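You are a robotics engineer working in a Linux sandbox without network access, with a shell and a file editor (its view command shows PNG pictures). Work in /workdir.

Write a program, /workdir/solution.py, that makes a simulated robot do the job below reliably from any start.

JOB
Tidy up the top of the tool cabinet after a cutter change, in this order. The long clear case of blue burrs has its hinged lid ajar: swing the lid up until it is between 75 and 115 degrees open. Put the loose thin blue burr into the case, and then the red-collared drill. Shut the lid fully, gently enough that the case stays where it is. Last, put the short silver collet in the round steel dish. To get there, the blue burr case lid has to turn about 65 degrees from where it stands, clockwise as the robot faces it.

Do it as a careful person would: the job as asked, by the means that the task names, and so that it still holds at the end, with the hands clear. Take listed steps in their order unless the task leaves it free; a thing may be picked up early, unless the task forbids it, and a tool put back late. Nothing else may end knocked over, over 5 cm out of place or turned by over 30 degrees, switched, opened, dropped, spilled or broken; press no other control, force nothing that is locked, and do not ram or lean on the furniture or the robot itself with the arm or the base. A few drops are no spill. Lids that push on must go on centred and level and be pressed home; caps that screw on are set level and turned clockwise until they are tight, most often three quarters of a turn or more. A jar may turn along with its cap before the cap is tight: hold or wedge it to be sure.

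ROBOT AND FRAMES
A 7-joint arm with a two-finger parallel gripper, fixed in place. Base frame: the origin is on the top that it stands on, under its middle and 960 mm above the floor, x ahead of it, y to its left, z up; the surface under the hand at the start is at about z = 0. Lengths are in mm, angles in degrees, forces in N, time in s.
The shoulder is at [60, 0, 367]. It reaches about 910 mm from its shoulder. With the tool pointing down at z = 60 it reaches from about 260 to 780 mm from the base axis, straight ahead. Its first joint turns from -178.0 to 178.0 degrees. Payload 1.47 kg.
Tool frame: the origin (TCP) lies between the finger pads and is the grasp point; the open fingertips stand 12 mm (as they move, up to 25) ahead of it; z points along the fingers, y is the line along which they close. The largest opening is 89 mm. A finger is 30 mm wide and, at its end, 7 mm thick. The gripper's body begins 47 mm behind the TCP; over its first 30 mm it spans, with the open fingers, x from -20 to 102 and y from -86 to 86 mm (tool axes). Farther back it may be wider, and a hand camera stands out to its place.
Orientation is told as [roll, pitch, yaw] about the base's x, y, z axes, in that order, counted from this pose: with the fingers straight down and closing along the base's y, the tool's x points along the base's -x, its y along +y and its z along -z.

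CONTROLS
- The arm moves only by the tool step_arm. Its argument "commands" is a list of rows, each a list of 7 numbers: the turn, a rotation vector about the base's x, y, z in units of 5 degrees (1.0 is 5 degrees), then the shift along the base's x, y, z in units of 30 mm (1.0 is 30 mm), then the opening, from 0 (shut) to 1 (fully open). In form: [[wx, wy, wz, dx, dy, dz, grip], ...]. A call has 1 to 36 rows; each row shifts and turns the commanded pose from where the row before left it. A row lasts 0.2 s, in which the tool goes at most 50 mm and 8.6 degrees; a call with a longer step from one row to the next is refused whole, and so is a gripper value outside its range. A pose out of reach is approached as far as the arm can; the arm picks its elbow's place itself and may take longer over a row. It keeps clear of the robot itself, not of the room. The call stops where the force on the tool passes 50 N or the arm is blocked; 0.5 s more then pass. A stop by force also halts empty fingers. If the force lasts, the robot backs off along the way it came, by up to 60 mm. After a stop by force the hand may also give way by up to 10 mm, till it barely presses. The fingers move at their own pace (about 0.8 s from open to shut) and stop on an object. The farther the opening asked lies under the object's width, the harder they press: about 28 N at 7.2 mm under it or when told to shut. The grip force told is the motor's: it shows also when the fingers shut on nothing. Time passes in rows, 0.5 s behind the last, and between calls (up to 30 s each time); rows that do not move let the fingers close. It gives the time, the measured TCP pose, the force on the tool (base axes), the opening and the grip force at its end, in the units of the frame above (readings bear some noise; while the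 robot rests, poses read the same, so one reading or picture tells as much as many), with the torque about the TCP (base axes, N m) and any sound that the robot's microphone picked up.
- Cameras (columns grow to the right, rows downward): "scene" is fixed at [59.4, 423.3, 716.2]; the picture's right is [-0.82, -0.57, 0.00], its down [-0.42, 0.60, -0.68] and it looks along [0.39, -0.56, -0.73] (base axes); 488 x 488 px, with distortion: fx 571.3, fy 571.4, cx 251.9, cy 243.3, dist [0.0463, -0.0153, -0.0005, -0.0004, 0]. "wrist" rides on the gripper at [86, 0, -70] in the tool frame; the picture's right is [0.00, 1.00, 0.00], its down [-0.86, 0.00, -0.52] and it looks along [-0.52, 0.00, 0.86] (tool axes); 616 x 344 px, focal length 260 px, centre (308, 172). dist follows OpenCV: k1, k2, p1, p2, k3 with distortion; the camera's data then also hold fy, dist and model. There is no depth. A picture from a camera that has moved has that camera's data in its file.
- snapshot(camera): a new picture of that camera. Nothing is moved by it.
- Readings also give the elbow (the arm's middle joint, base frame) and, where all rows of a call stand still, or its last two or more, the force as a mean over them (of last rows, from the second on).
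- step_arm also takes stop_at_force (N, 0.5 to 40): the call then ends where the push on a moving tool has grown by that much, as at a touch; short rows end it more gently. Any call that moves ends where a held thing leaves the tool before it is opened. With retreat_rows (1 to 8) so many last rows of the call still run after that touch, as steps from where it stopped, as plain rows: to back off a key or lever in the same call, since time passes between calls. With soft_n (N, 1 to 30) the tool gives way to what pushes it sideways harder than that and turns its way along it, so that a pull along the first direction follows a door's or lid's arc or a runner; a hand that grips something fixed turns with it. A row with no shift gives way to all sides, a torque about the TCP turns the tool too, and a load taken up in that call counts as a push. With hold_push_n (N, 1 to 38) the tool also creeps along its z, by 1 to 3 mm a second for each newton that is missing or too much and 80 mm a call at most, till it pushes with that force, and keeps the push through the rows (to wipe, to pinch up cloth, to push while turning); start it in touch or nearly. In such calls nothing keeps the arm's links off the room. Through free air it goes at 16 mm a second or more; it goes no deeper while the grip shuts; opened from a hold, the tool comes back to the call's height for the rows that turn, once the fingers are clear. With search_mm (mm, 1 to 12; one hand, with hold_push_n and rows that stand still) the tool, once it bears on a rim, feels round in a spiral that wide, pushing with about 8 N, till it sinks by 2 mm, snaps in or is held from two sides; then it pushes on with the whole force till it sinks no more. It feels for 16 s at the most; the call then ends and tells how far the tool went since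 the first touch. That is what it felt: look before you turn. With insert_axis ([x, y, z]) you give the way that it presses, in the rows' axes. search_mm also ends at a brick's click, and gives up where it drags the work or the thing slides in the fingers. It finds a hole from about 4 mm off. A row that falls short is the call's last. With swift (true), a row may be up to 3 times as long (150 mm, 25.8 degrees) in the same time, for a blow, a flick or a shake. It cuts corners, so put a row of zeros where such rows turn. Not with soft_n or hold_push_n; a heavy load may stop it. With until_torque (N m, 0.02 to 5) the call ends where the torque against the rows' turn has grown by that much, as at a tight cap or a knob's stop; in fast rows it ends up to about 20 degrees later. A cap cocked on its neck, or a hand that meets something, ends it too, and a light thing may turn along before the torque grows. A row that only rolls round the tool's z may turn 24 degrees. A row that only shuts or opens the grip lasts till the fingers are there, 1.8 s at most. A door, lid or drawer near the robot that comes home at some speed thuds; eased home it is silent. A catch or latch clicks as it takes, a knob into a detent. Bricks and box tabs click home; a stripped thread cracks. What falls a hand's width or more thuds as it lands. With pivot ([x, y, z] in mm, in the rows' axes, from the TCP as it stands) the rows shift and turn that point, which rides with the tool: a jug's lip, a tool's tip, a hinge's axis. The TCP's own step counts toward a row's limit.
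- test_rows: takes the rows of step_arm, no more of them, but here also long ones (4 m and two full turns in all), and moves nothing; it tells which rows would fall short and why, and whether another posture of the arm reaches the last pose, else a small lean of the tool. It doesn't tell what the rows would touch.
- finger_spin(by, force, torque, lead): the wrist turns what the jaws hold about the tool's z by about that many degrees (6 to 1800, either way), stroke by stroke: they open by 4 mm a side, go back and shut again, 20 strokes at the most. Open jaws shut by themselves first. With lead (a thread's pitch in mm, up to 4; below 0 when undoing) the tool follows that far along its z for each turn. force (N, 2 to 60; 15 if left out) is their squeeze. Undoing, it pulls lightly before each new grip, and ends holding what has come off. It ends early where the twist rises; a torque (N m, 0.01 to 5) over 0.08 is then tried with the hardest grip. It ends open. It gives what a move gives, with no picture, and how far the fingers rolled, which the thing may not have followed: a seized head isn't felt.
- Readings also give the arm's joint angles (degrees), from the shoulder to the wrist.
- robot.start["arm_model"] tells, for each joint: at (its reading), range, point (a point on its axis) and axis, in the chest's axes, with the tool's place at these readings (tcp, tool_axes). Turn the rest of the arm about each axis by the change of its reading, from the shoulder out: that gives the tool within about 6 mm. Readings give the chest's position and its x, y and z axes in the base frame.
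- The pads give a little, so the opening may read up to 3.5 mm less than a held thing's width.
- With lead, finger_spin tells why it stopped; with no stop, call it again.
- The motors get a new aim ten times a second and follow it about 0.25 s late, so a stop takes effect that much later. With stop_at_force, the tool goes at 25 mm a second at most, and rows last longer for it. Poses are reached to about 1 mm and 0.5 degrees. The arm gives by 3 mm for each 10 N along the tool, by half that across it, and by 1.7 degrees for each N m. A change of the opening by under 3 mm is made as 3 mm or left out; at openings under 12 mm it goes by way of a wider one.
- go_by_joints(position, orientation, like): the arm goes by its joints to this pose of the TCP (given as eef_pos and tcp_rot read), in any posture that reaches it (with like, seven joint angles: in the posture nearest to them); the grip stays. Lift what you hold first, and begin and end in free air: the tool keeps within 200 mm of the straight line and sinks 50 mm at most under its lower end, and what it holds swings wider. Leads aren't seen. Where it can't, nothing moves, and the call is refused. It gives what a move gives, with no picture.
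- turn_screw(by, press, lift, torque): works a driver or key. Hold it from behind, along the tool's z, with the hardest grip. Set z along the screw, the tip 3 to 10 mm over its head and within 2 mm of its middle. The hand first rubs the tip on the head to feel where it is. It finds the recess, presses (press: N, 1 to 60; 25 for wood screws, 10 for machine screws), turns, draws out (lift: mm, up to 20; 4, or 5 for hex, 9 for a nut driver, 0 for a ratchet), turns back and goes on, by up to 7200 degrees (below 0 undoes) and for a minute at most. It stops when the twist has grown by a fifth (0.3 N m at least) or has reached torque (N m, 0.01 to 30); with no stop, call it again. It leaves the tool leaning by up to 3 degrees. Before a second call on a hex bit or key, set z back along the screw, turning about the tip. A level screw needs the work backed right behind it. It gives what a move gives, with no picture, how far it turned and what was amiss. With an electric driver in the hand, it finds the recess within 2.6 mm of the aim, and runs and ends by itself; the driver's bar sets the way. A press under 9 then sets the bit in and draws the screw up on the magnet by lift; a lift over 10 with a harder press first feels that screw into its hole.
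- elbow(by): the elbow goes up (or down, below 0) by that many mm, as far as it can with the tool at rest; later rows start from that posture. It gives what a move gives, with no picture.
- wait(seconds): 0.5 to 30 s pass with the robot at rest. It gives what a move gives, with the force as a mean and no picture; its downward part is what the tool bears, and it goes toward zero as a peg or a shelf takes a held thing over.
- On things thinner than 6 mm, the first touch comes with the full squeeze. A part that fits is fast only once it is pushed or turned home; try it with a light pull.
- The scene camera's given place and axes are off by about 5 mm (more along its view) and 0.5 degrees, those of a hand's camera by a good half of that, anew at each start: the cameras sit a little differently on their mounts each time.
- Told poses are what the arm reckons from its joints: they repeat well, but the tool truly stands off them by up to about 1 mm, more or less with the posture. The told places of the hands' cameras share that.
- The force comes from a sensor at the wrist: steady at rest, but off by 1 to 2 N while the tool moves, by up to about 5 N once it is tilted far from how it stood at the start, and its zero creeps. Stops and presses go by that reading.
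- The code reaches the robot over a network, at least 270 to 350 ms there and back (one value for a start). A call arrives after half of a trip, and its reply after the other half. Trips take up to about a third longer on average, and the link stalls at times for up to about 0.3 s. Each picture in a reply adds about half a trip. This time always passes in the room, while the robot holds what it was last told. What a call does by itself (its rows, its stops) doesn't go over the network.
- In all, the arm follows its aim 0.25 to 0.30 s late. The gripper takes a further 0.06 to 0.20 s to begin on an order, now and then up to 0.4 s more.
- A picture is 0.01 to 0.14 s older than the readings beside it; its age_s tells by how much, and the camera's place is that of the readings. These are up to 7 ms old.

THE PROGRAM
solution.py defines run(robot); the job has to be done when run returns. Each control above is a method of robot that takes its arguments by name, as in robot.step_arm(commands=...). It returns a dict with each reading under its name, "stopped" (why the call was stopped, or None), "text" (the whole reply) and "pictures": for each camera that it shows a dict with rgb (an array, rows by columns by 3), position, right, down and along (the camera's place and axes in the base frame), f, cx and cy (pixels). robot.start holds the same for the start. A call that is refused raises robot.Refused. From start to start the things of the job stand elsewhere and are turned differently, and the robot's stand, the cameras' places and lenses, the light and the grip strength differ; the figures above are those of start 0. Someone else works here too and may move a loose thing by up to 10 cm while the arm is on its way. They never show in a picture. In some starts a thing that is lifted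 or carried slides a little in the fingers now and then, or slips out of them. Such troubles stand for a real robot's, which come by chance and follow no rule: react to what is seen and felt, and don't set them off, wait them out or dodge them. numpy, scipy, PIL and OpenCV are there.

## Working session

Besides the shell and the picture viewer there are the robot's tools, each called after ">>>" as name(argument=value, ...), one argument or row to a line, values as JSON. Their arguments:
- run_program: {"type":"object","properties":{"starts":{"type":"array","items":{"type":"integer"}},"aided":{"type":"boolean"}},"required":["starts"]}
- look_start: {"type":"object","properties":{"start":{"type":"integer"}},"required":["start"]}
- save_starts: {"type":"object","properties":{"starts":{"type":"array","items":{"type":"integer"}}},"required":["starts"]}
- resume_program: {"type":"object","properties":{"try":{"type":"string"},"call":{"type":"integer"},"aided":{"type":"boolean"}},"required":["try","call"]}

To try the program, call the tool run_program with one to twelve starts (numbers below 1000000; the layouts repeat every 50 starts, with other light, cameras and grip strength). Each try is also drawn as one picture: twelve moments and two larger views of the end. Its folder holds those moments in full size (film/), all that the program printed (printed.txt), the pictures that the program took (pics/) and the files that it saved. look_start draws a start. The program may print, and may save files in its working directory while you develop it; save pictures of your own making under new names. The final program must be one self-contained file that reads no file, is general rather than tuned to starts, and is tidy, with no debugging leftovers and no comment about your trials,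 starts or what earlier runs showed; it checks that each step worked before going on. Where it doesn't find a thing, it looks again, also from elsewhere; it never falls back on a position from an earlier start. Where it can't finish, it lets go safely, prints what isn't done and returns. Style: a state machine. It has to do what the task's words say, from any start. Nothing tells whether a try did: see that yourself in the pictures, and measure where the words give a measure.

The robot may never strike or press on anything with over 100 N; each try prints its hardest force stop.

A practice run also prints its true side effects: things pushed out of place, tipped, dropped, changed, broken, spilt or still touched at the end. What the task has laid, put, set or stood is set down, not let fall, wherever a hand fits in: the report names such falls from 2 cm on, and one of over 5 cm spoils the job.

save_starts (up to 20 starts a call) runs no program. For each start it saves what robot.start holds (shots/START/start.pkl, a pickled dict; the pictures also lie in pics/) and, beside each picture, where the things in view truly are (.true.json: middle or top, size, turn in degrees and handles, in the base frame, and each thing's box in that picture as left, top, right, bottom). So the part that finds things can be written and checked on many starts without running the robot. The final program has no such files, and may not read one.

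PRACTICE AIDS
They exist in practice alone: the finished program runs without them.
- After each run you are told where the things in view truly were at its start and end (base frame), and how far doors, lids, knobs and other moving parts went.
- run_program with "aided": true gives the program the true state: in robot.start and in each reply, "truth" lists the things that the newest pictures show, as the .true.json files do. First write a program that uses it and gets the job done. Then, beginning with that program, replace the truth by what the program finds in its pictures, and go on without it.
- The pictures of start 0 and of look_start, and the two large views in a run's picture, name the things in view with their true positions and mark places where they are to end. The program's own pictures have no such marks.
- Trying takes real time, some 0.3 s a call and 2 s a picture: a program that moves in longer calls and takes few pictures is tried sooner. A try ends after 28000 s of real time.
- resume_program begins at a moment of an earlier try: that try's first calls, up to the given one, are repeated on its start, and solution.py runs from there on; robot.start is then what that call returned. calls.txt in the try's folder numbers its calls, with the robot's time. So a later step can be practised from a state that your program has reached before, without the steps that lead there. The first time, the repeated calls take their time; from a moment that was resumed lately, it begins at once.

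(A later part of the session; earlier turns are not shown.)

View /tmp/a.png

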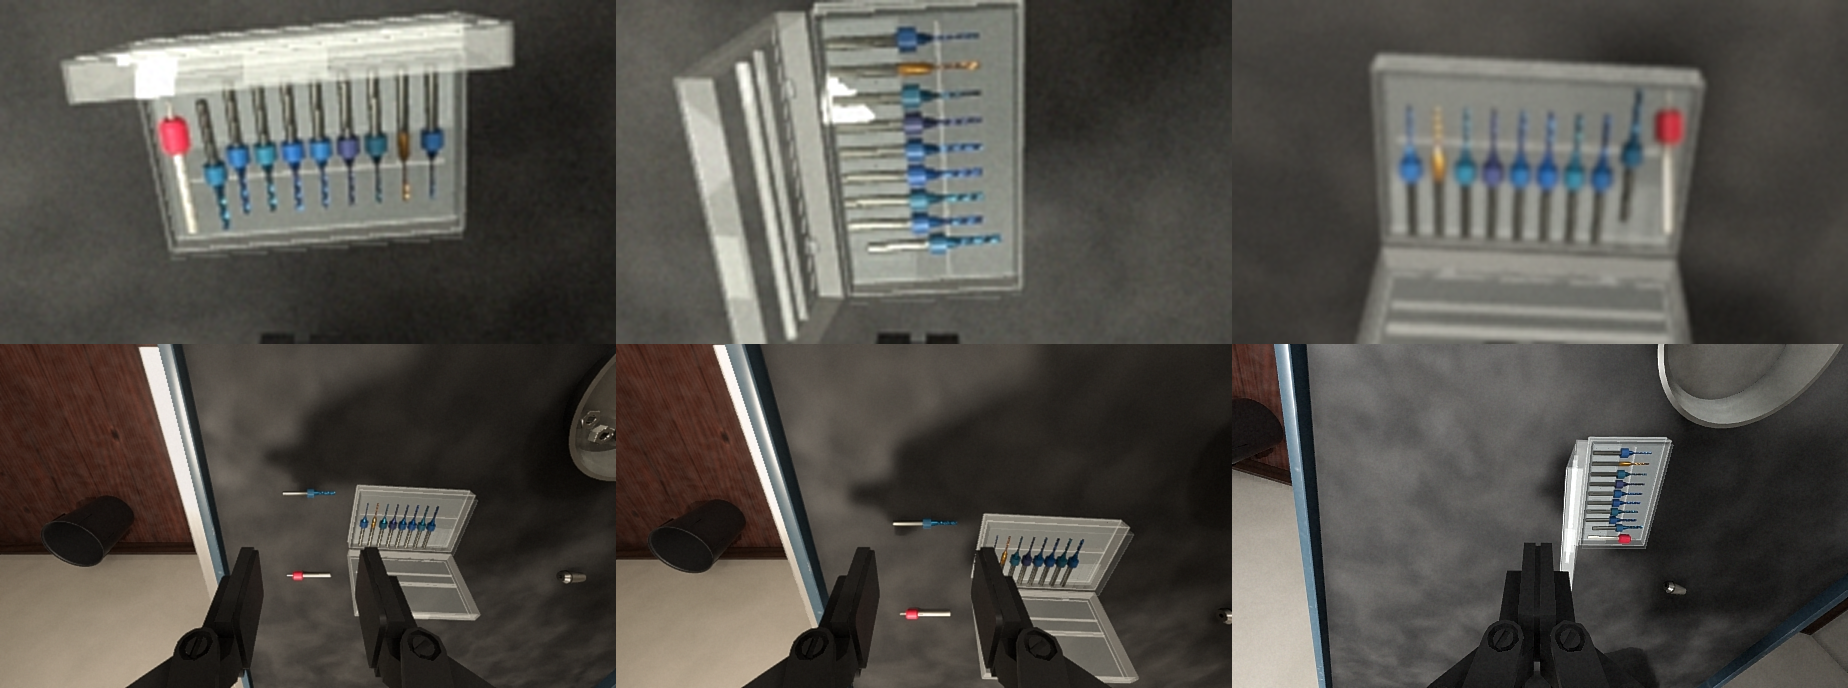

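```bash
cd /workdir; ls; ls src dev runs; cat mk.sh; wc -l src/*.py; cat src/head.py
```

```text
dev
mk.sh
pics
runs
shots
show_truth.py
solution.py
src
start0
tbl.py
dev:
aid.py
base.py
e1.py
e2.py
e3.py
e4.py
e5.py
e6.py
e7.py
e8.py
ov.py
spy.py

runs:
003_start0
004_start0
005_start0
006_start0
007_start0
008_start0
009_start0
010_start0
011_start0
011_start37
012_start0
013_start0
014_start0
015_start0
016_start0
017_start0
018_start0
019_start1
019_start13
019_start15
019_start17
019_start2
019_start20
019_start34
019_start37
019_start4
019_start9

src:
hand.py
head.py
job.py
#!/bin/sh
cd /workdir
case $1 in
aid) cat src/head.py src/hand.py src/job.py dev/spy.py dev/aid.py > solution.py;;
dev) cat src/head.py src/hand.py src/see.py src/job.py dev/spy.py dev/watch.py > solution.py;;
*) cat src/head.py src/hand.py src/see.py src/job.py > solution.py;;
esac
python3 -c "import solution"
  148 src/hand.py
  107 src/head.py
  470 src/job.py
  725 total
"""Tidy the top of the tool cabinet.

Opens the burr case, lays the blue burr and then the red-collared drill in it,
shuts it, and puts the collet in the steel dish.

Lengths are in mm and angles in degrees, in the base frame unless said otherwise.
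"""
from collections import Counter, namedtuple

import cv2
import numpy as np
from scipy.ndimage import map_coordinates
from scipy.optimize import least_squares
from scipy.spatial.transform import Rotation

# ---------------------------------------------------------------- the things

BURR, DRILL, COLLET, CASE, DISH = "burr", "drill", "collet", "case", "dish"

# The case's own axes: x along the hinge, y toward its front, z up from the mat.
CASE_HALF = (42.0, 25.65)
TRAY_HEIGHT = 8.2
WALL_HEIGHT = 14.0
BED_HEIGHT = 5.5
HINGE = np.array([0.0, -26.7, 8.2])
LID_HALF_WIDTH = 41.8
LID_SPAN = (0.8, 52.2)
LID_FACES = (-0.6, 7.75)
SHUT_HEIGHT = 15.3
FREE_BED = (20.0, 40.0)

DISH_RADIUS, DISH_HEIGHT = 45.5, 21.0
RIM_HEIGHT = 10.0

# Length, greatest radius, and how far the coloured collar sits from the middle toward the tip.
Rod = namedtuple("Rod", "length radius collar")
RODS = {BURR: Rod(38.0, 1.5, 0.0), DRILL: Rod(38.0, 3.5, 9.5), COLLET: Rod(18.0, 5.5, 0.0)}


class Trouble(Exception):
    """A step did not go as planned."""


def wrap(angle, period=360.0):
    return (angle + period / 2) % period - period / 2


def along(angle):
    """The level unit vector with this heading."""
    a = np.radians(angle)
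    return np.array([np.cos(a), np.sin(a), 0.0])


def heading_of(vector):
    return np.degrees(np.arctan2(vector[1], vector[0]))


def turned(angle):
    return Rotation.from_euler("z", angle, degrees=True).as_matrix()


def at_height(point, z):
    return np.array([point[0], point[1], z], float)


def apart(a, b):
    return float(np.hypot(a[0] - b[0], a[1] - b[1]))


class Place(namedtuple("Place", "x y heading lid", defaults=(0.0, 0.0))):
    """Where a thing lies. A rod's heading is toward its tip; only the case has a lid angle."""

    def world(self, points):
        return np.asarray(points, float) @ turned(self.heading).T + [self.x, self.y, 0.0]

    def local(self, points):
        return (np.asarray(points, float) - [self.x, self.y, 0.0]) @ turned(self.heading)


def on_lid(angle, x, reach, lift):
    """A point of the lid, in the case's axes: so far from the hinge and so far off the lid's plane."""
    c, s = along(angle)[:2]
    return HINGE + [x, reach * c - lift * s, reach * s + lift * c]


def case_boxes(case):
    """The eight corners of the tray and the eight of the lid."""
    tray = [[a * CASE_HALF[0], b * CASE_HALF[1], z] for a in (-1, 1) for b in (-1, 1) for z in (0, TRAY_HEIGHT)]
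    lid = [on_lid(case.lid, a * LID_HALF_WIDTH, r, h) for a in (-1, 1) for r in LID_SPAN for h in LID_FACES]
    return case.world(tray), case.world(lid)


BOX_EDGES = [(i, i | bit) for i in range(8) for bit in (1, 2, 4) if not i & bit]


def body_points(kind, place):
    """Points on the parts of a thing that a finger coming from above would meet."""
    if kind == CASE:
        tray, lid = case_boxes(place)
        tray[:, 2] = WALL_HEIGHT
        return np.vstack([np.linspace(box[i], box[j], 22) for box in (tray, lid) for i, j in BOX_EDGES])
    if kind == DISH:
        return place.world([at_height(DISH_RADIUS * along(a), DISH_HEIGHT) for a in range(0, 360, 5)])
    rod = RODS[kind]
    return place.world([[s, side * rod.radius, 2 * rod.radius]
                        for s in np.linspace(-rod.length / 2, rod.length / 2, 9) for side in (-1, 1)])
```

```bash
cd /workdir; cat src/hand.py
```

```text
# ---------------------------------------------------------------- the hand
#
# A pose is [x, y, z, roll, pitch, facing]: facing is the heading of the tool's x, the camera's
# side, and is kept unwrapped so that it tells how far the wrist is wound.

FULL_GAP = 88.8
ARM_AXIS = np.array([60.0, 0.0, 0.0])
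PLATE_EDGE = 140.0
WRIST_RANGE = 155.0
DOWN = np.diag([1.0, -1.0, -1.0])
TOLD_ZERO = np.diag([-1.0, 1.0, -1.0])


def pose(point, facing, roll=0.0, pitch=0.0):
    return np.array([*point, roll, pitch, facing], float)


def raised(q, z):
    return np.r_[q[:2], z, q[3:]]


def tool_axes(q):
    return Rotation.from_euler("yxz", q[[4, 3, 5]], degrees=True).as_matrix() @ DOWN


def pose_by(spot, point, facing, roll=0.0, pitch=0.0):
    """The pose that brings a spot of the tool (in tool axes) to a point."""
    q = pose(point, facing, roll, pitch)
    q[:3] -= tool_axes(q) @ spot
    return q


def outward(point):
    """The facing at which the wrist is in the middle of its range."""
    return heading_of(np.asarray(point[:2]) - ARM_AXIS[:2])


def easiest(facing, point, period=360.0):
    return outward(point) + wrap(facing - outward(point), period)


def tip_length(gap):
    """How far the fingertips stand ahead of the TCP."""
    return float(np.interp(gap, [0, 10, 27, 38, 48, 67, FULL_GAP], [24.6, 25.2, 25.2, 24.5, 23.4, 19.4, 12.3]))


def clearance(q, gap, points):
    """The least sideways distance between upright fingers at this pose and these points."""
    x, y, z = ((points - q[:3]) @ tool_axes(q)).T
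    up = tip_length(gap) - z
    half_x = np.interp(up, [40, 55], [15, 20])
    half_y = gap / 2 + np.interp(up, [25, 38, 46, 56, 62], [7.5, 14, 17, 24, 44])
    dx, dy = np.abs(x) - half_x, np.abs(y) - half_y
    distance = np.hypot(np.maximum(dx, 0), np.maximum(dy, 0)) + np.minimum(np.maximum(dx, dy), 0)
    return float(distance[up > -2].min(initial=99.0))


class Hand:
    """Moves the tool through poses and raises Trouble where a move ends early."""

    def __init__(self, robot):
        self.robot = robot
        self.asked_gap = min(robot.start["finger_gap"], FULL_GAP)
        self._read(robot.start, 0.0)
        self.aim = self.pose

    def _read(self, reply, facing):
        told = Rotation.from_euler("xyz", reply["tcp_rot"], degrees=True).as_matrix() @ TOLD_ZERO
        pitch, roll, seen = Rotation.from_matrix(told @ DOWN).as_euler("yxz", degrees=True)
        self.pose = pose(reply["eef_pos"], facing + wrap(seen - facing), roll, pitch)
        self.gap = reply["finger_gap"]
        self.text = reply["text"]

    def _row(self, a, b):
        turn = Rotation.from_matrix(tool_axes(b) @ tool_axes(a).T).as_rotvec(degrees=True)
        return [*(turn / 5).tolist(), *((b - a)[:3] / 30).tolist(), float(self.asked_gap / FULL_GAP)]

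    def _steps(self, poses, step, turn):
        steps = [self.aim]
        for q in poses:
            change = q - steps[-1]
            count = max(1, np.ceil(np.linalg.norm(change[:3]) / step), np.ceil(np.abs(change[3:]).sum() / turn))
            steps += list(np.linspace(steps[-1], q, int(count) + 1)[1:])
        return steps

    def _send(self, steps, **options):
        """Runs the steps; returns why they were stopped, or None."""
        for first in range(0, len(steps) - 1, 36):
            part = steps[first:first + 37]
            reply = self.robot.step_arm(commands=[self._row(a, b) for a, b in zip(part, part[1:])], **options)
            self._read(reply, (part[0][5] + part[-1][5]) / 2)
            self.aim = part[-1]
            miss = self.pose - self.aim
            if reply["stopped"] or np.linalg.norm(miss[:3]) > 8 or np.abs(miss[3:]).max() > 4:
                self.aim = self.pose
                return reply["stopped"] or "the arm fell short"
        return None

    def move(self, *poses, gap=None, step=40.0, turn=8.0):
        if gap is not None:
            self.asked_gap = gap
        stop = self._send(self._steps(poses, step, turn))
        if stop:
            raise Trouble(stop)

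    def shift(self, offset, step=10.0):
        self.move(self.aim + [*offset, 0, 0, 0], step=step)

    def rise(self, z, step=20.0):
        if self.aim[2] < z - 2:
            self.move(raised(self.aim, z), step=step)

    def set_gap(self, gap):
        self.move(self.aim, self.aim, gap=gap)

    def shut(self):
        """Shuts the fingers; a jolt as they meet the thing is no reason to stop short."""
        self.asked_gap = 0.0
        if self._send([self.aim] * 3):
            self.set_gap(0.0)

    def feel(self, q, force=2.5, step=1.5):
        """Goes slowly toward a pose; tells whether it touched something on the way."""
        stop = self._send(self._steps([q], step, 2.0), stop_at_force=force)
        if stop and "force" not in stop:
            raise Trouble(stop)
        return stop is not None

    def reaches(self, *poses):
        steps = self._steps(poses, 400.0, 90.0)
        rows = [self._row(a, b) for a, b in zip(steps, steps[1:])]
        return "every row is in reach" in self.robot.test_rows(commands=rows)["text"]

    def unwind(self, q):
        """Goes to a pose high above the mat by the joints, elbow up and the wrist unwound."""
        told = Rotation.from_matrix(tool_axes(q) @ TOLD_ZERO).as_euler("xyz", degrees=True)
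        like = [outward(q), 0, 0, 120, 0, 55, outward(q) - q[5]]
        reply = self.robot.go_by_joints(position=q[:3].tolist(), orientation=told.tolist(),
                                        like=[float(v) for v in like])
        self._read(reply, q[5])
        self.aim = self.pose if reply["stopped"] else q
        if reply["stopped"]:
            raise Trouble(reply["stopped"])

    def tip_height(self):
        return self.pose[2] - tip_length(self.gap)
```

```bash
cd /workdir; cat src/job.py
```

```text
# ---------------------------------------------------------------- the job

SAFE_Z = 105.0
LOOK_Z = 130.0
WIDE_Z = 230.0
CARRY_TIP = 26.0
KEEP_OFF_CASE = 100.0
LID_AIM, LID_GOOD = 104.0, (98.0, 112.0)
HOOK_GAP = 67.0
HOOK_REACH = 46.0

# How a rod is pinched: the tool's facing from the rod's heading, the openings and the shifts along
# the tool's x to choose from, how far the tips press on the mat, and the openings that show a hold.
Pinch = namedtuple("Pinch", "turn gaps shifts press held")
END_PINCH = Pinch(90.0, (48.0, 45.0), (0.0, 6.0, -6.0), 0.8, (34.0, 41.0))
SIDE_PINCH = {
    BURR: Pinch(0.0, (16.0, 13.0), (0.0, 6.0, -6.0, 12.0, -12.0, 18.0, -18.0), 3.5, (1.0, 5.0)),
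    DRILL: Pinch(0.0, (22.0, 16.0), (3.0, 8.0, -2.0, 14.0, -8.0, 20.0, -14.0, -20.0), -0.8, (4.5, 9.0)),
    COLLET: Pinch(0.0, (32.0, 22.0), (0.0, 8.0, -8.0), -1.2, (7.5, 21.0)),
}
Grasp = namedtuple("Grasp", "pose gap pinch")

STEPS = {
    "open": "open the lid",
    BURR: "put the blue burr in the case",
    DRILL: "put the red-collared drill in the case",
    "shut": "shut the lid",
    COLLET: "put the collet in the dish",
}
MOST_VISITS = 9


def detour(start, goal, centre):
    """Level way points from start to goal that keep off a disc round the centre."""
    a, b = at_height(start, 0) - at_height(centre, 0), at_height(goal, 0) - at_height(centre, 0)
    sweep = wrap(heading_of(b) - heading_of(a))
    ra, rb = (max(np.linalg.norm(v), KEEP_OFF_CASE) for v in (a, b))
    points = []
    for share in np.linspace(0, 1, int(abs(sweep) // 15) + 2):
        if 1 < abs(sweep) < 179:
            s = np.sin(np.radians([sweep * (1 - share), sweep * share, sweep]))
            straight = s[2] / (s[0] / ra + s[1] / rb)
        else:
            straight = {0: ra, 1: rb}.get(share, 0.0)
        points.append(at_height(centre, 0) + max(straight, KEEP_OFF_CASE) * along(heading_of(a) + sweep * share))
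    return points + [at_height(goal, 0)]


class Job:
    """The state machine: each state is a method that returns the name of the next one."""

    def __init__(self, robot):
        self.robot = robot
        self.hand = Hand(robot)
        self.eyes = Eyes(robot, self.hand)
        self.todo = list(STEPS)
        self.places = {}
        self.bed = {}
        self.blocked = np.empty((0, 3))
        self.held = None
        self.mat = 0.0
        self.visits = Counter()

    def run(self):
        state = "survey"
        while state:
            key = (state, self.todo[0] if self.todo else None)
            self.visits[key] += 1
            if self.visits[key] > MOST_VISITS:
                state = "finish"
            try:
                state = getattr(self, state)()
            except (Trouble, self.robot.Refused) as trouble:
                print(f"{state}: {trouble}")
                state = None if state == "finish" else "recover"
        for step in self.todo:
            print("Not done:", STEPS[step])
        if not self.todo:
            print("Done.")

    # ---- states

    def survey(self):
        self.glance()
        spot = self.places.get(CASE, self.hand.pose)
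        self.start_over(spot)
        return "choose"

    def choose(self):
        self.visits.pop(("choose", self.todo[0] if self.todo else None))
        if not self.todo:
            return "finish"
        return {"open": "open_lid", "shut": "shut_lid"}.get(self.todo[0], "pick")

    def open_lid(self):
        case = self.study_case()
        if LID_GOOD[0] <= case.lid <= LID_GOOD[1]:
            return self.tick("open")
        if case.lid > LID_AIM:
            self.push_lid(case, LID_AIM)
            self.hand.rise(SAFE_Z)
        else:
            self.hook_lid(case)
        return "open_lid"

    def pick(self):
        kind = self.todo[0]
        if kind == COLLET:
            self.locate(DISH)
        rod = self.locate(kind)
        pinch = END_PINCH if kind == BURR else SIDE_PINCH[kind]
        grasp = self.plan_grasp(kind, rod, pinch)
        if grasp is None and kind == BURR:
            return "make_room"
        if not self.take(kind, pinch, grasp):
            return "pick"
        self.hand.move(raised(self.hand.aim, self.mat + CARRY_TIP + tip_length(self.hand.gap)), step=7.0)
        return "lay_in_dish" if kind == COLLET else "lay_in_case"

    def make_room(self):
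        """Draws the burr clear of its neighbours, so that it can be taken by its ends."""
        pinch = SIDE_PINCH[BURR]
        if self.take(BURR, pinch, self.plan_grasp(BURR, self.places[BURR], pinch)):
            offset = self.way_out(self.places[BURR])
            self.hand.move(raised(self.hand.aim, self.mat + tip_length(self.hand.gap) + 2), step=3.0)
            self.hand.feel(self.hand.aim + [*offset, 0, 0, 0], force=5.0, step=4.0)
            self.let_go()
            self.places[BURR] = Place(*(at_height(self.places[BURR], 0) + offset)[:2], self.places[BURR].heading)
        return "pick"

    def lay_in_case(self):
        kind, hand = self.todo[0], self.hand
        across, forward = self.free_slot(kind)
        case = self.places[CASE]
        facing = self.facing_in_case(kind, self.places[kind], hand.pose[5])
        self.carry(case.world([across, 65.0, 0.0]), facing)
        view = self.eyes.wrist()
        case = self.eyes.find(CASE, view, case, 8.0)
        if case is None or case.lid < LID_GOOD[0] - 3:
            raise Trouble("the case is not as it was left")
        self.places[CASE] = case
        rod = self.eyes.in_hand(kind, view, self.held_as)
        facing += wrap(case.heading + (0 if kind == BURR else 90) - facing, 180)
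        spot = np.array([rod.x, -rod.y, tip_length(hand.gap)])
        down = pose_by(spot, case.world([across, forward, self.mat + WALL_HEIGHT + 1.5]), facing)
        hand.move(raised(down, hand.aim[2]), step=12.0)
        hand.move(down, step=4.0)
        self.places[kind] = Place(*case.world([across, forward, 0.0])[:2], case.heading + 90)
        self.let_go()
        return "check_case"

    def check_case(self):
        kind = self.todo[0]
        case = self.locate(CASE)
        inside = self.eyes.in_case(kind, self.view, case)
        if inside is None:
            raise Trouble(f"the {kind} is not seen in the case")
        self.bed[kind] = inside
        return self.tick(kind)

    def shut_lid(self):
        case, hand = self.locate(CASE), self.hand
        if case.lid > 3:
            self.push_lid(case, 10.0)
        else:
            self.travel(pose(case.world([0.0, 12.0, SAFE_Z]), easiest(case.heading, case, 180)), 0.0)
            hand.move(raised(hand.aim, SHUT_HEIGHT + 8 + tip_length(0)))
        home = self.mat + SHUT_HEIGHT + tip_length(0)
        clicked = "click" in hand.text
        for force in (3.0, 8.0):
            hand.feel(raised(hand.aim, home - 6), force, step=1.0)
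            clicked = clicked or "click" in hand.text
            if clicked:
                break
        level = hand.pose[2] < home + 1.0
        hand.rise(SAFE_Z)
        if (clicked or level) and self.locate(CASE).lid < 4:
            return self.tick("shut")
        raise Trouble("the lid is not shut")

    def lay_in_dish(self):
        hand, dish = self.hand, self.places[DISH]
        near_plate = apart(dish, ARM_AXIS) < 260
        facing = outward(dish) + np.clip(hand.pose[5] - outward(hand.pose), *((0, 0) if near_plate else (-90, 90)))
        toward = at_height(dish, 0) - at_height(hand.pose, 0)
        short = at_height(dish, 0) - toward * min(1.0, 30.0 / np.linalg.norm(toward))
        self.carry(short, facing)
        dish = self.eyes.find(DISH, self.eyes.wrist(), dish, 40.0)
        if dish is None:
            raise Trouble("the dish is not where it was")
        self.places[DISH] = dish
        lean = 8.0 if apart(dish, ARM_AXIS) < 170 else 0.0
        spot = [0.0, 0.0, tip_length(hand.gap)]
        hand.move(pose_by(spot, at_height(dish, self.mat + CARRY_TIP), facing, pitch=lean), step=12.0)
        hand.feel(pose_by(spot, at_height(dish, self.mat + 8.0 + lean / 4), facing, pitch=lean), step=3.0)
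        self.places[COLLET] = Place(dish.x, dish.y, facing)
        self.let_go()
        return "check_dish"

    def check_dish(self):
        dish = self.locate(DISH)
        if not self.eyes.in_dish(self.view, dish):
            raise Trouble("the collet is not seen in the dish")
        return self.tick(COLLET)

    def recover(self):
        self.put_down()
        self.start_over(self.hand.pose)
        return "choose"

    def finish(self):
        self.put_down()
        self.hand.rise(WIDE_Z)
        return None

    def tick(self, step):
        self.todo.remove(step)
        self.blocked = np.empty((0, 3))
        return "choose"

    # ---- finding things

    def start_over(self, spot):
        """Brings the arm high up into its easiest posture, near a spot, and looks at the whole top."""
        hand = self.hand
        hand.rise(WIDE_Z)
        home = pose(at_height(ARM_AXIS + 400 * along(outward(spot)), WIDE_Z), outward(spot))
        try:
            hand.unwind(home)
        except self.robot.Refused:
            hand.move(home)
        hand.set_gap(0.0)
        self.glance()

    def glance(self):
        """Takes rough places of the things from the scene camera."""
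        self.places.update(self.eyes.survey(self.eyes.scene(), self.places, self.bed))

    def within_reach(self, spot):
        """The nearest spot that the upright hand can hover over."""
        offset = at_height(spot, 0) - ARM_AXIS
        return ARM_AXIS + along(heading_of(offset)) * np.clip(np.linalg.norm(offset), 230.0, 560.0)

    def travel(self, q, gap=None):
        self.hand.rise(SAFE_Z)
        over = raised(q, max(q[2], SAFE_Z))
        self.hand.move(*([over] if q[2] >= SAFE_Z else [over, q]), gap=gap)

    def look_at(self, spot, z=LOOK_Z, twist=None):
        spot = self.within_reach(spot)
        if twist is None:
            twist = np.clip(self.hand.pose[5] - outward(self.hand.pose), -90, 90)
        self.travel(pose(at_height(spot, z), outward(spot) + twist), 0.0)
        self.view = self.eyes.wrist()
        return self.view

    def lookouts(self, kind):
        """Spots and heights to look from, the likeliest first."""
        if kind in self.places:
            yield self.places[kind], LOOK_Z
            yield self.places[kind], WIDE_Z
        self.glance()
        if kind in self.places:
            yield self.places[kind], LOOK_Z
        if self.places:
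            middle = np.mean([place[:2] for place in self.places.values()], axis=0)
            for angle in range(0, 360, 60):
                yield at_height(middle, 0) + 150 * along(angle), WIDE_Z
        for angle in (0, 35, 70, -35, -70, -105):
            yield ARM_AXIS + 380 * along(angle), WIDE_Z + 60

    def locate(self, kind):
        """Finds a thing with the wrist camera, from close above it."""
        for spot, z in self.lookouts(kind):
            found = self.eyes.search(kind, self.look_at(spot, z), self.places)
            if found is not None and (z > LOOK_Z or apart(self.within_reach(found), self.hand.pose) > 35):
                found = self.eyes.search(kind, self.look_at(found), {**self.places, kind: found})
            if found is not None:
                self.places[kind] = found
                return found
        raise Trouble(f"the {kind} is not found")

    def study_case(self):
        """Measures the case; the first time from several sides, which also tells how the camera sits."""
        case = self.locate(CASE)
        if not self.eyes.calibrated:
            views = [self.view] + [self.look_at(case, z, twist) for z, twist in ((110, -80), (190, 0), (110, 80))]
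            self.places[CASE] = self.eyes.calibrate(views, case)
        return self.places[CASE]

    # ---- the lid

    def hook_lid(self, case):
        """Slips one slanted finger pad under the lid's edge and leads it round the hinge."""
        hand = self.hand
        nearest = easiest(case.heading, case, 180)
        facings = [f for f in (nearest, easiest(nearest + 180, case)) if abs(f - outward(case)) < 130]
        for slant in (45.0, 39.0, 33.0):
            for pitch in (0.0, 18.0, -18.0):
                for facing in facings:
                    before, arc, after = self.hook_path(case, facing, slant, pitch)
                    hand.asked_gap = HOOK_GAP
                    if not hand.reaches(*before, *arc[::5], arc[-1], *after):
                        continue
                    hand.move(*before)
                    now = self.eyes.find(CASE, self.eyes.wrist(), case, 8.0)
                    if now is None or apart(now, case) > 4:
                        hand.move(*before[::-1])
                        return
                    hand.move(*arc, step=5.0)
                    hand.move(*after, step=15.0)
                    return
        raise Trouble("the lid's edge is out of reach")

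    def hook_path(self, case, facing, slant, pitch):
        side = 1 if abs(wrap(facing - case.heading)) < 90 else -1
        tip = [0.0, -side * HOOK_GAP / 2, tip_length(HOOK_GAP)]

        def tip_at(angle, back=0.0):
            point = on_lid(angle, 0.0, HOOK_REACH, 0.0) + back * np.array([0.0, *along(slant)[[1, 0]]])
            return pose_by(tip, case.world(point), facing, -side * slant, pitch)

        first, last = case.lid - 8, LID_AIM + 10
        ready = tip_at(first, 22.0)
        upright = pose(at_height(case, LOOK_Z), facing)
        before = [upright, raised(ready, LOOK_Z), ready]
        arc = [tip_at(angle) for angle in np.linspace(first, last, int((last - first) / 3) + 2)]
        after = [tip_at(last - 8), raised(tip_at(last - 8), LOOK_Z), upright]
        return before, arc, after

    def push_lid(self, case, to):
        """Pushes the lid's back with the shut fingertips, round the hinge and down to this angle."""
        facing = easiest(case.heading, case, 180)

        def tip_at(angle):
            point = on_lid(angle, 0.0, HOOK_REACH - 1, LID_FACES[1]) - [0.0, 7.0, 0.0]
            return pose(case.world(point + [0.0, 0.0, self.mat + tip_length(0)]), facing)

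        first = case.lid + 12
        self.travel(raised(tip_at(first), SAFE_Z), 0.0)
        now = self.eyes.find(CASE, self.eyes.wrist(), case, 8.0)
        if now is None or apart(now, case) > 4:
            raise Trouble("the case has moved")
        self.hand.move(tip_at(first), step=15.0)
        self.hand.move(*[tip_at(angle) for angle in np.linspace(first, to, int((first - to) / 3) + 2)])

    # ---- picking and placing

    def obstacles(self, kind):
        others = [body_points(k, place) for k, place in self.places.items() if k != kind and k not in self.bed]
        return np.vstack([self.blocked, self.eyes.rim, *others])

    def facing_in_case(self, kind, rod, facing):
        """The facing that lays a rod held at this facing along the others, tip forward if the wrist allows."""
        case = self.places[CASE]
        tip_forward = easiest(facing + case.heading + 90 - rod.heading, case)
        return tip_forward if abs(tip_forward - outward(case)) < WRIST_RANGE else easiest(tip_forward, case, 180)

    def plan_grasp(self, kind, rod, pinch, keep_facing=None):
        """The best pinch that keeps the fingers clear of the neighbours, or None."""
        points, options = self.obstacles(kind), []
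        for flip in (0.0, 180.0):
            facing = easiest(rod.heading + pinch.turn + flip, rod)
            twist = abs(facing - outward(rod))
            if twist > (WRIST_RANGE if rod.x > PLATE_EDGE + 140 or abs(rod.y) > 340 else 95):
                continue
            cost = twist / 90
            if kind != COLLET:
                case = self.places[CASE]
                cost = max(twist, abs(wrap(facing + case.heading + 90 - rod.heading - outward(case)))) / 90
            if keep_facing is not None and abs(facing - keep_facing) > 45:
                cost += 5
            for i, gap in enumerate(pinch.gaps):
                for j, shift in enumerate(pinch.shifts):
                    point = at_height(rod, self.mat + tip_length(gap)) + shift * along(rod.heading + pinch.turn)
                    room = clearance(pose(point, facing), gap, points)
                    if room > 2.5:
                        options.append((cost + i + 0.5 * j - min(room, 8.0), Grasp(pose(point, facing), gap, pinch)))
        return min(options, key=lambda option: option[0])[1] if options else None

    def way_out(self, burr):
        """The shortest level shift of the held burr that leaves room for a pinch by its ends."""
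        points, hand = self.obstacles(BURR), self.hand
        low = raised(hand.pose, self.mat + tip_length(hand.gap))
        options = []
        for distance in (15.0, 25.0, 35.0, 50.0, 65.0):
            for angle in range(0, 360, 30):
                offset = distance * along(angle)
                on_the_way = min(clearance(low + [*(offset * s), 0, 0, 0], 13.0, points) for s in np.linspace(0.1, 1, 8))
                there = pose(at_height(burr, self.mat + tip_length(48.0)) + offset, burr.heading + 90)
                if on_the_way > 2:
                    options.append((distance / 8 - min(clearance(there, 48.0, points), 12.0), offset))
        if not options:
            raise Trouble("there is no room round the burr")
        return min(options, key=lambda option: option[0])[1]

    def take(self, kind, pinch, grasp):
        """Looks once more from just above a rod, feels for the mat and shuts; tells whether it holds."""
        hand = self.hand
        if grasp is None:
            raise Trouble(f"there is no room for the fingers round the {kind}")
        self.travel(raised(grasp.pose, SAFE_Z), grasp.gap)
        for z in (SAFE_Z, 65.0):
            hand.move(raised(grasp.pose, z), gap=grasp.gap, step=20.0)
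            view, before = self.eyes.wrist(), self.places[kind]
            rod = self.eyes.find(kind, view, before, 25.0)
            if rod is None:
                return False
            self.places[kind] = rod
            grasp = self.plan_grasp(kind, rod, pinch, hand.pose[5])
            if grasp is None or apart(rod, before) > 6 or abs(grasp.pose[5] - hand.pose[5]) > 20:
                return False
        hand.move(raised(grasp.pose, 65.0), raised(grasp.pose, grasp.pose[2] + 14), gap=grasp.gap, step=15.0)
        touched = hand.feel(raised(grasp.pose, grasp.pose[2] - 6))
        if not touched or hand.tip_height() > 2.5:
            if hand.tip_height() > 7:
                ends = [hand.pose[:3] + side * (grasp.gap / 2 + 4) * along(hand.pose[5] + 90) for side in (-1, 1)]
                self.blocked = np.vstack([self.blocked, *[at_height(end, RIM_HEIGHT) for end in ends]])
            raise Trouble("the fingers did not come down on the mat")
        self.mat = hand.tip_height()
        hand.shift([0.0, 0.0, -pinch.press])
        self.held = pinch
        hand.shut()
        if not pinch.held[0] < hand.gap < pinch.held[1]:
            self.let_go()
            return False
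        frame = Place(hand.pose[0], hand.pose[1], hand.pose[5])
        middle = frame.local(at_height(rod, 0))
        self.held_as = Place(middle[0], 0.0, 90 * np.round(wrap(rod.heading - hand.pose[5]) / 90))
        return True

    def free_slot(self, kind):
        """Where in the case a rod is to lie: across the bed, and forward of the case's middle."""
        if kind == BURR:
            return FREE_BED[0] + 5.5, 1.0
        burr = self.bed[BURR].x
        if burr < 30:
            return (max(burr + 1.5, FREE_BED[0]) + FREE_BED[1]) / 2, -2.0
        return (FREE_BED[0] + burr - 1.5) / 2, -2.0

    def carry(self, goal, facing):
        """Takes the held thing low over the mat and round the case to the goal."""
        hand = self.hand
        points = detour(hand.pose, goal, self.places[CASE])
        lengths = np.cumsum([0.0] + [apart(a, b) for a, b in zip(points, points[1:])])
        shares = lengths / lengths[-1] if lengths[-1] > 1 else np.linspace(0, 1, len(points))
        start = hand.aim
        hand.move(*[pose(at_height(p, start[2]), start[5] + s * (facing - start[5])) for p, s in zip(points, shares)],
                  step=22.0)
        if not self.held.held[0] < hand.gap < self.held.held[1]:
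            raise Trouble("the fingers are empty")

    def let_go(self):
        self.hand.set_gap(max(self.hand.gap + 6, 14.0))
        self.held = None
        self.hand.shift([0.0, 0.0, 16.0], step=6.0)
        self.hand.rise(SAFE_Z)

    def put_down(self):
        """Sets whatever the fingers still hold down on what is under it."""
        if self.held is None:
            return
        if self.hand.gap > 1:
            self.hand.feel(raised(self.hand.aim, self.mat + tip_length(self.hand.gap) + 1), step=3.0)
        self.let_go()


def run(robot):
    Job(robot).run()
```

```bash
cd /workdir; cat dev/aid.py dev/spy.py dev/ov.py; cat /tmp/t.py; cat tbl.py dev/tbl.py 2>/dev/null
```

```text
# ---------------------------------------------------------------- dev: truth for eyes, with logging
import pickle
NAMES={BURR:'2.1 mm blue burr',DRILL:'red-collared drill',COLLET:'spare collet',CASE:'blue burr case',DISH:'screw dish'}
def things(L): return {t['name']:t for t in (L['truth']['things'] if isinstance(L['truth'],dict) else L['truth'])}
def rim_of(L):
    t=things(L)[NAMES[BURR]]; f=Place(*t['centre'][:2],t['yaw']-180)
    return f.world([[131,y,10] for y in range(-368,70,3)]+[[x,y,10] for x in range(-300,131,3) for y in(-368,70)])
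class Eyes:
    def __init__(s,robot,hand): s.robot=robot; s.hand=hand; s.calibrated=False; s.rim=np.empty((0,3)); s.T={}; s.n=0; s.log=[]; s.rim=rim_of(robot.start)
    def shot(s,cam):
        L=s.robot.snapshot(camera=cam); T=things(L); s.T.update(T); s.n+=1
        s.cur=dict(pic=L['pictures'][cam],truth=T,pose=s.hand.pose.copy(),gap=s.hand.gap,cam=cam,uses=[],state=STATE[:]); s.log.append(s.cur); return s.cur
    def wrist(s): return s.shot('wrist')
    def scene(s): return s.shot('scene')
    def place(s,k,T):
        t=T.get(NAMES[k])
        if t is None: return None
        return Place(*t['centre'][:2],t.get('yaw',0)+{BURR:90,DRILL:-90,COLLET:90}.get(k,0),s.T['blue burr case lid']['now'] if k==CASE else 0)
    def survey(s,v,places,bed): return {k:p for k in NAMES if (p:=s.place(k,v['truth'])) is not None}
    def search(s,k,v,places):
        v['uses'].append(('search',k,places.get(k) and tuple(places[k]))); return s.place(k,v['truth'])
    def find(s,k,v,near,r):
        v['uses'].append(('find',k,tuple(near),r)); p=s.place(k,s.T)
        return p if p is not None and apart(p,near)<r else None
    def calibrate(s,views,case):
        for v in views: v['uses'].append(('cal',CASE,tuple(case)))
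        s.calibrated=True; return s.place(CASE,s.T)
    def in_hand(s,k,v,guess):
        v['uses'].append(('hand',k,tuple(guess)))
        if NAMES[k] not in v['truth']: return guess
        q=s.hand.pose; t=v['truth'][NAMES[k]]; m=Place(q[0],q[1],q[5]).local(t['centre']); print('  in hand',m.round(1),'tip',round(s.hand.tip_height(),1),t.get('tilt'),np.round(guess,1))
        return Place(m[0],m[1],guess.heading)
    def in_case(s,k,v,case):
        v['uses'].append(('case',k,tuple(case))); t=s.T[NAMES[k]]; m=case.local(t['centre']); print('  in case',k,m.round(1),wrap(t['yaw']-case.heading),t.get('tilt'),'lid',case.lid)
        return Place(m[0],m[1]) if abs(m[0])<42 and abs(m[1])<25 else None
    def in_dish(s,v,dish):
        v['uses'].append(('dish',COLLET,tuple(dish))); t=s.T[NAMES[COLLET]]; print('  in dish',dish.local(t['centre']).round(1)); return apart(t['centre'],dish)<35
STATE=['']
def _trace(name):
    f=getattr(Job,name)
    def g(self):
        STATE[0]=name+':'+(self.todo[0] if self.todo else '')
        print('>',STATE[0],self.eyes.n,end=' | ')
        return f(self)
    setattr(Job,name,g)
for _n in 'survey open_lid pick make_room lay_in_case check_case shut_lid lay_in_dish check_dish recover'.split(): _trace(_n)
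def run(robot):
    j=Job(Spy(robot))
    try: j.run()
    finally:
        pickle.dump(j.eyes.log,open('views.pkl','wb'))
        last={}
        for i,v in enumerate(j.eyes.log):
            for k,n in NAMES.items():
                t=v['truth'].get(n)
                if t:
                    if k in last and apart(last[k],t['centre'])>(2.5 if k in(CASE,DISH) else 8) and not v['state'][0].startswith(('lay','check')) : print('moved',k,i,v['state'],last[k],t['centre'],v['pose'][:3].round())
                    last[k]=t['centre']

class Spy:
    def __init__(s,r): s.r=r; s.start=r.start; s.Refused=r.Refused; s.f=open('log.txt','w'); s.n=0
    def __getattr__(s,name):
        def g(**k):
            s.n+=1
            L=getattr(s.r,name)(**k)
            if 'eef_pos' in L:
                print(s.n,STATE[0],name[:4],len(k.get('commands',[])),k.get('stop_at_force',''),L['eef_pos'],[round(v) for v in L['tcp_rot']],'F',L['wrist_force'],'gap',L['finger_gap'],'J',[int(j) for j in L['joint angles']],L['clock'],(L['stopped'] or '')[:70],[l[:120] for l in L['text'].split('\n') if l.split(':')[0] not in L or 'heard' in l if not l.startswith(('joints allow','stopped in'))] or '',file=s.f,flush=True)
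            else: print(s.n,STATE[0],name,L['text'][:110] if name=='test_rows' else k,file=s.f,flush=True)
            return L
        return g
import pickle,cv2,numpy as np,sys
sys.path.insert(0,'/workdir/dev')
from base import *
def proj(p,X):
    X=np.asarray(X,float)-p['position']; z=X@p['along']
    return np.stack([p['cx']+p['f']*(X@p['right'])/z,p['cy']+p['f']*(X@p['down'])/z],-1)
def ray(p,uv):
    d=p['along']+(uv[0]-p['cx'])/p['f']*p['right']+(uv[1]-p['cy'])/p['f']*p['down']; return d/np.linalg.norm(d)
import sys; sys.path.insert(0,'/workdir/dev')
from ov import *
from scipy.optimize import least_squares
from scipy.ndimage import map_coordinates, gaussian_filter
P=[pickle.load(open(f'/workdir/runs/003_start0/v{k}.pkl','rb'))['pictures']['wrist'] for k in range(6)]
def cam(p,m):
    B=np.stack([p['right'],p['down'],p['along']],1)
    B2=B@Rot.from_rotvec(m[3:6],degrees=True).as_matrix()
    return dict(p,position=p['position']+B@m[:3],right=B2[:,0],down=B2[:,1],along=B2[:,2])
names='x y yaw bx by bh lx l0 l1 lt lr'.split()
def boxes(q):
    x,y,yaw,bx,by,bh,lx,l0,l1,lt,lr=q
    B=np.array([[a*bx,b*by,c] for a in(-1,1) for b in(-1,1) for c in(0,bh)])
    a_=np.radians(29.9)
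    L=np.array([[a*lx,-27+b*np.cos(a_)-c*np.sin(a_),8+b*np.sin(a_)+c*np.cos(a_)] for a in(-1,1) for b in(l0,l1) for c in(lr,lt)])
    return [X@rz(yaw).T+[x,y,0] for X in(B,L)]
ED=[(i,j) for i in range(8) for j in range(i) if bin(i^j).count('1')==1]
v=np.array([417,83,28,42,26,8,42,1,53,8,0,0,0,0,0,0,0],float)
for it,rng in enumerate((6,4,3,2,2,2)):
    obs=[]
    for k,p in enumerate(P):
        c=cam(p,v[11:]); g=gaussian_filter(p['rgb'].mean(2),0.5)
        U=[proj(c,X) for X in boxes(v[:11])]; H=[cv2.convexHull(u.astype(np.float32)) for u in U]
        for b in (0,1):
            for i,j in ED:
                d=U[b][j]-U[b][i]; n=np.array([d[1],-d[0]])/np.linalg.norm(d)
                s=(U[b]-U[b][i])@n
                if s.max()>1e-6 and s.min()<-1e-6: continue
                if s.max()>1e-6: n=-n
                for t in np.arange(2,np.linalg.norm(d)-1.5,2)/np.linalg.norm(d):
                    u=U[b][i]+t*d
                    if cv2.pointPolygonTest(H[1-b],tuple(map(float,u)),True)>-2: continue
                    o=np.arange(-rng,rng+.01,.1); pts=u+o[:,None]*n
                    f=lambda a:map_coordinates(g,(pts+a*n).T[::-1],order=1)
                    e=f(-.5)-f(.5); obs.append((k,b,i,j,t,pts[e.argmax()],n))
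    def res(v):
        U=[[proj(cam(p,v[11:]),X) for X in boxes(v[:11])] for p in P]
        r=[]
        for k,b,i,j,t,u,n in obs:
            d=U[k][b][j]-U[k][b][i]; nn=np.array([d[1],-d[0]])/np.linalg.norm(d)
            r.append((u-U[k][b][i])@nn)
        return np.r_[r,v[11:14]/3*.3,v[14:]/.3*.3]
    s=least_squares(res,v,loss='soft_l1',f_scale=.3); v=s.x
    print(dict(zip(names,v[:11].round(2).tolist())),v[11:].round(2),np.std(s.fun))
out=[]
for p in P:
    S=4; im=cv2.resize(p['rgb'][60:290,200:416,::-1],None,fx=S,fy=S,interpolation=cv2.INTER_CUBIC)
    for X in boxes(v[:11]):
        U=(proj(cam(p,v[11:]),X)-[200,60]+.5)*S
        for i,j in ED: cv2.line(im,tuple(U[i].astype(int)),tuple(U[j].astype(int)),(0,0,255),1)
    out.append(im)
cv2.imwrite('/tmp/a.png',np.vstack([np.hstack(out[1:3]),np.hstack(out[3:5])]))
import json,sys,pickle,numpy as np
def truth(i):
    T={}
    for c in ('scene','wrist'):
        for t in json.load(open(f'shots/{i}/pics/000_{c}.true.json'))['things']:
            T.setdefault(t['name'],t)
    return T
if __name__=='__main__':
  for i in map(int,sys.argv[1:]):
    T=truth(i)
    s=pickle.load(open(f'shots/{i}/start.pkl','rb'))
    f=lambda n:(tuple(int(v) for v in T[n]['centre'][:2])+(int(T[n].get('yaw',0)),)) if n in T else None
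    print(i,'eef',[int(v) for v in s['eef_pos']],'case',f('blue burr case'),'burr',f('2.1 mm blue burr'),'drill',f('red-collared drill'),'collet',f('spare collet'),'dish',f('screw dish'),T['blue burr case lid']['now'],'J',[int(v) for v in s['joint angles']], [int(v) for v in s['chest position']])
```

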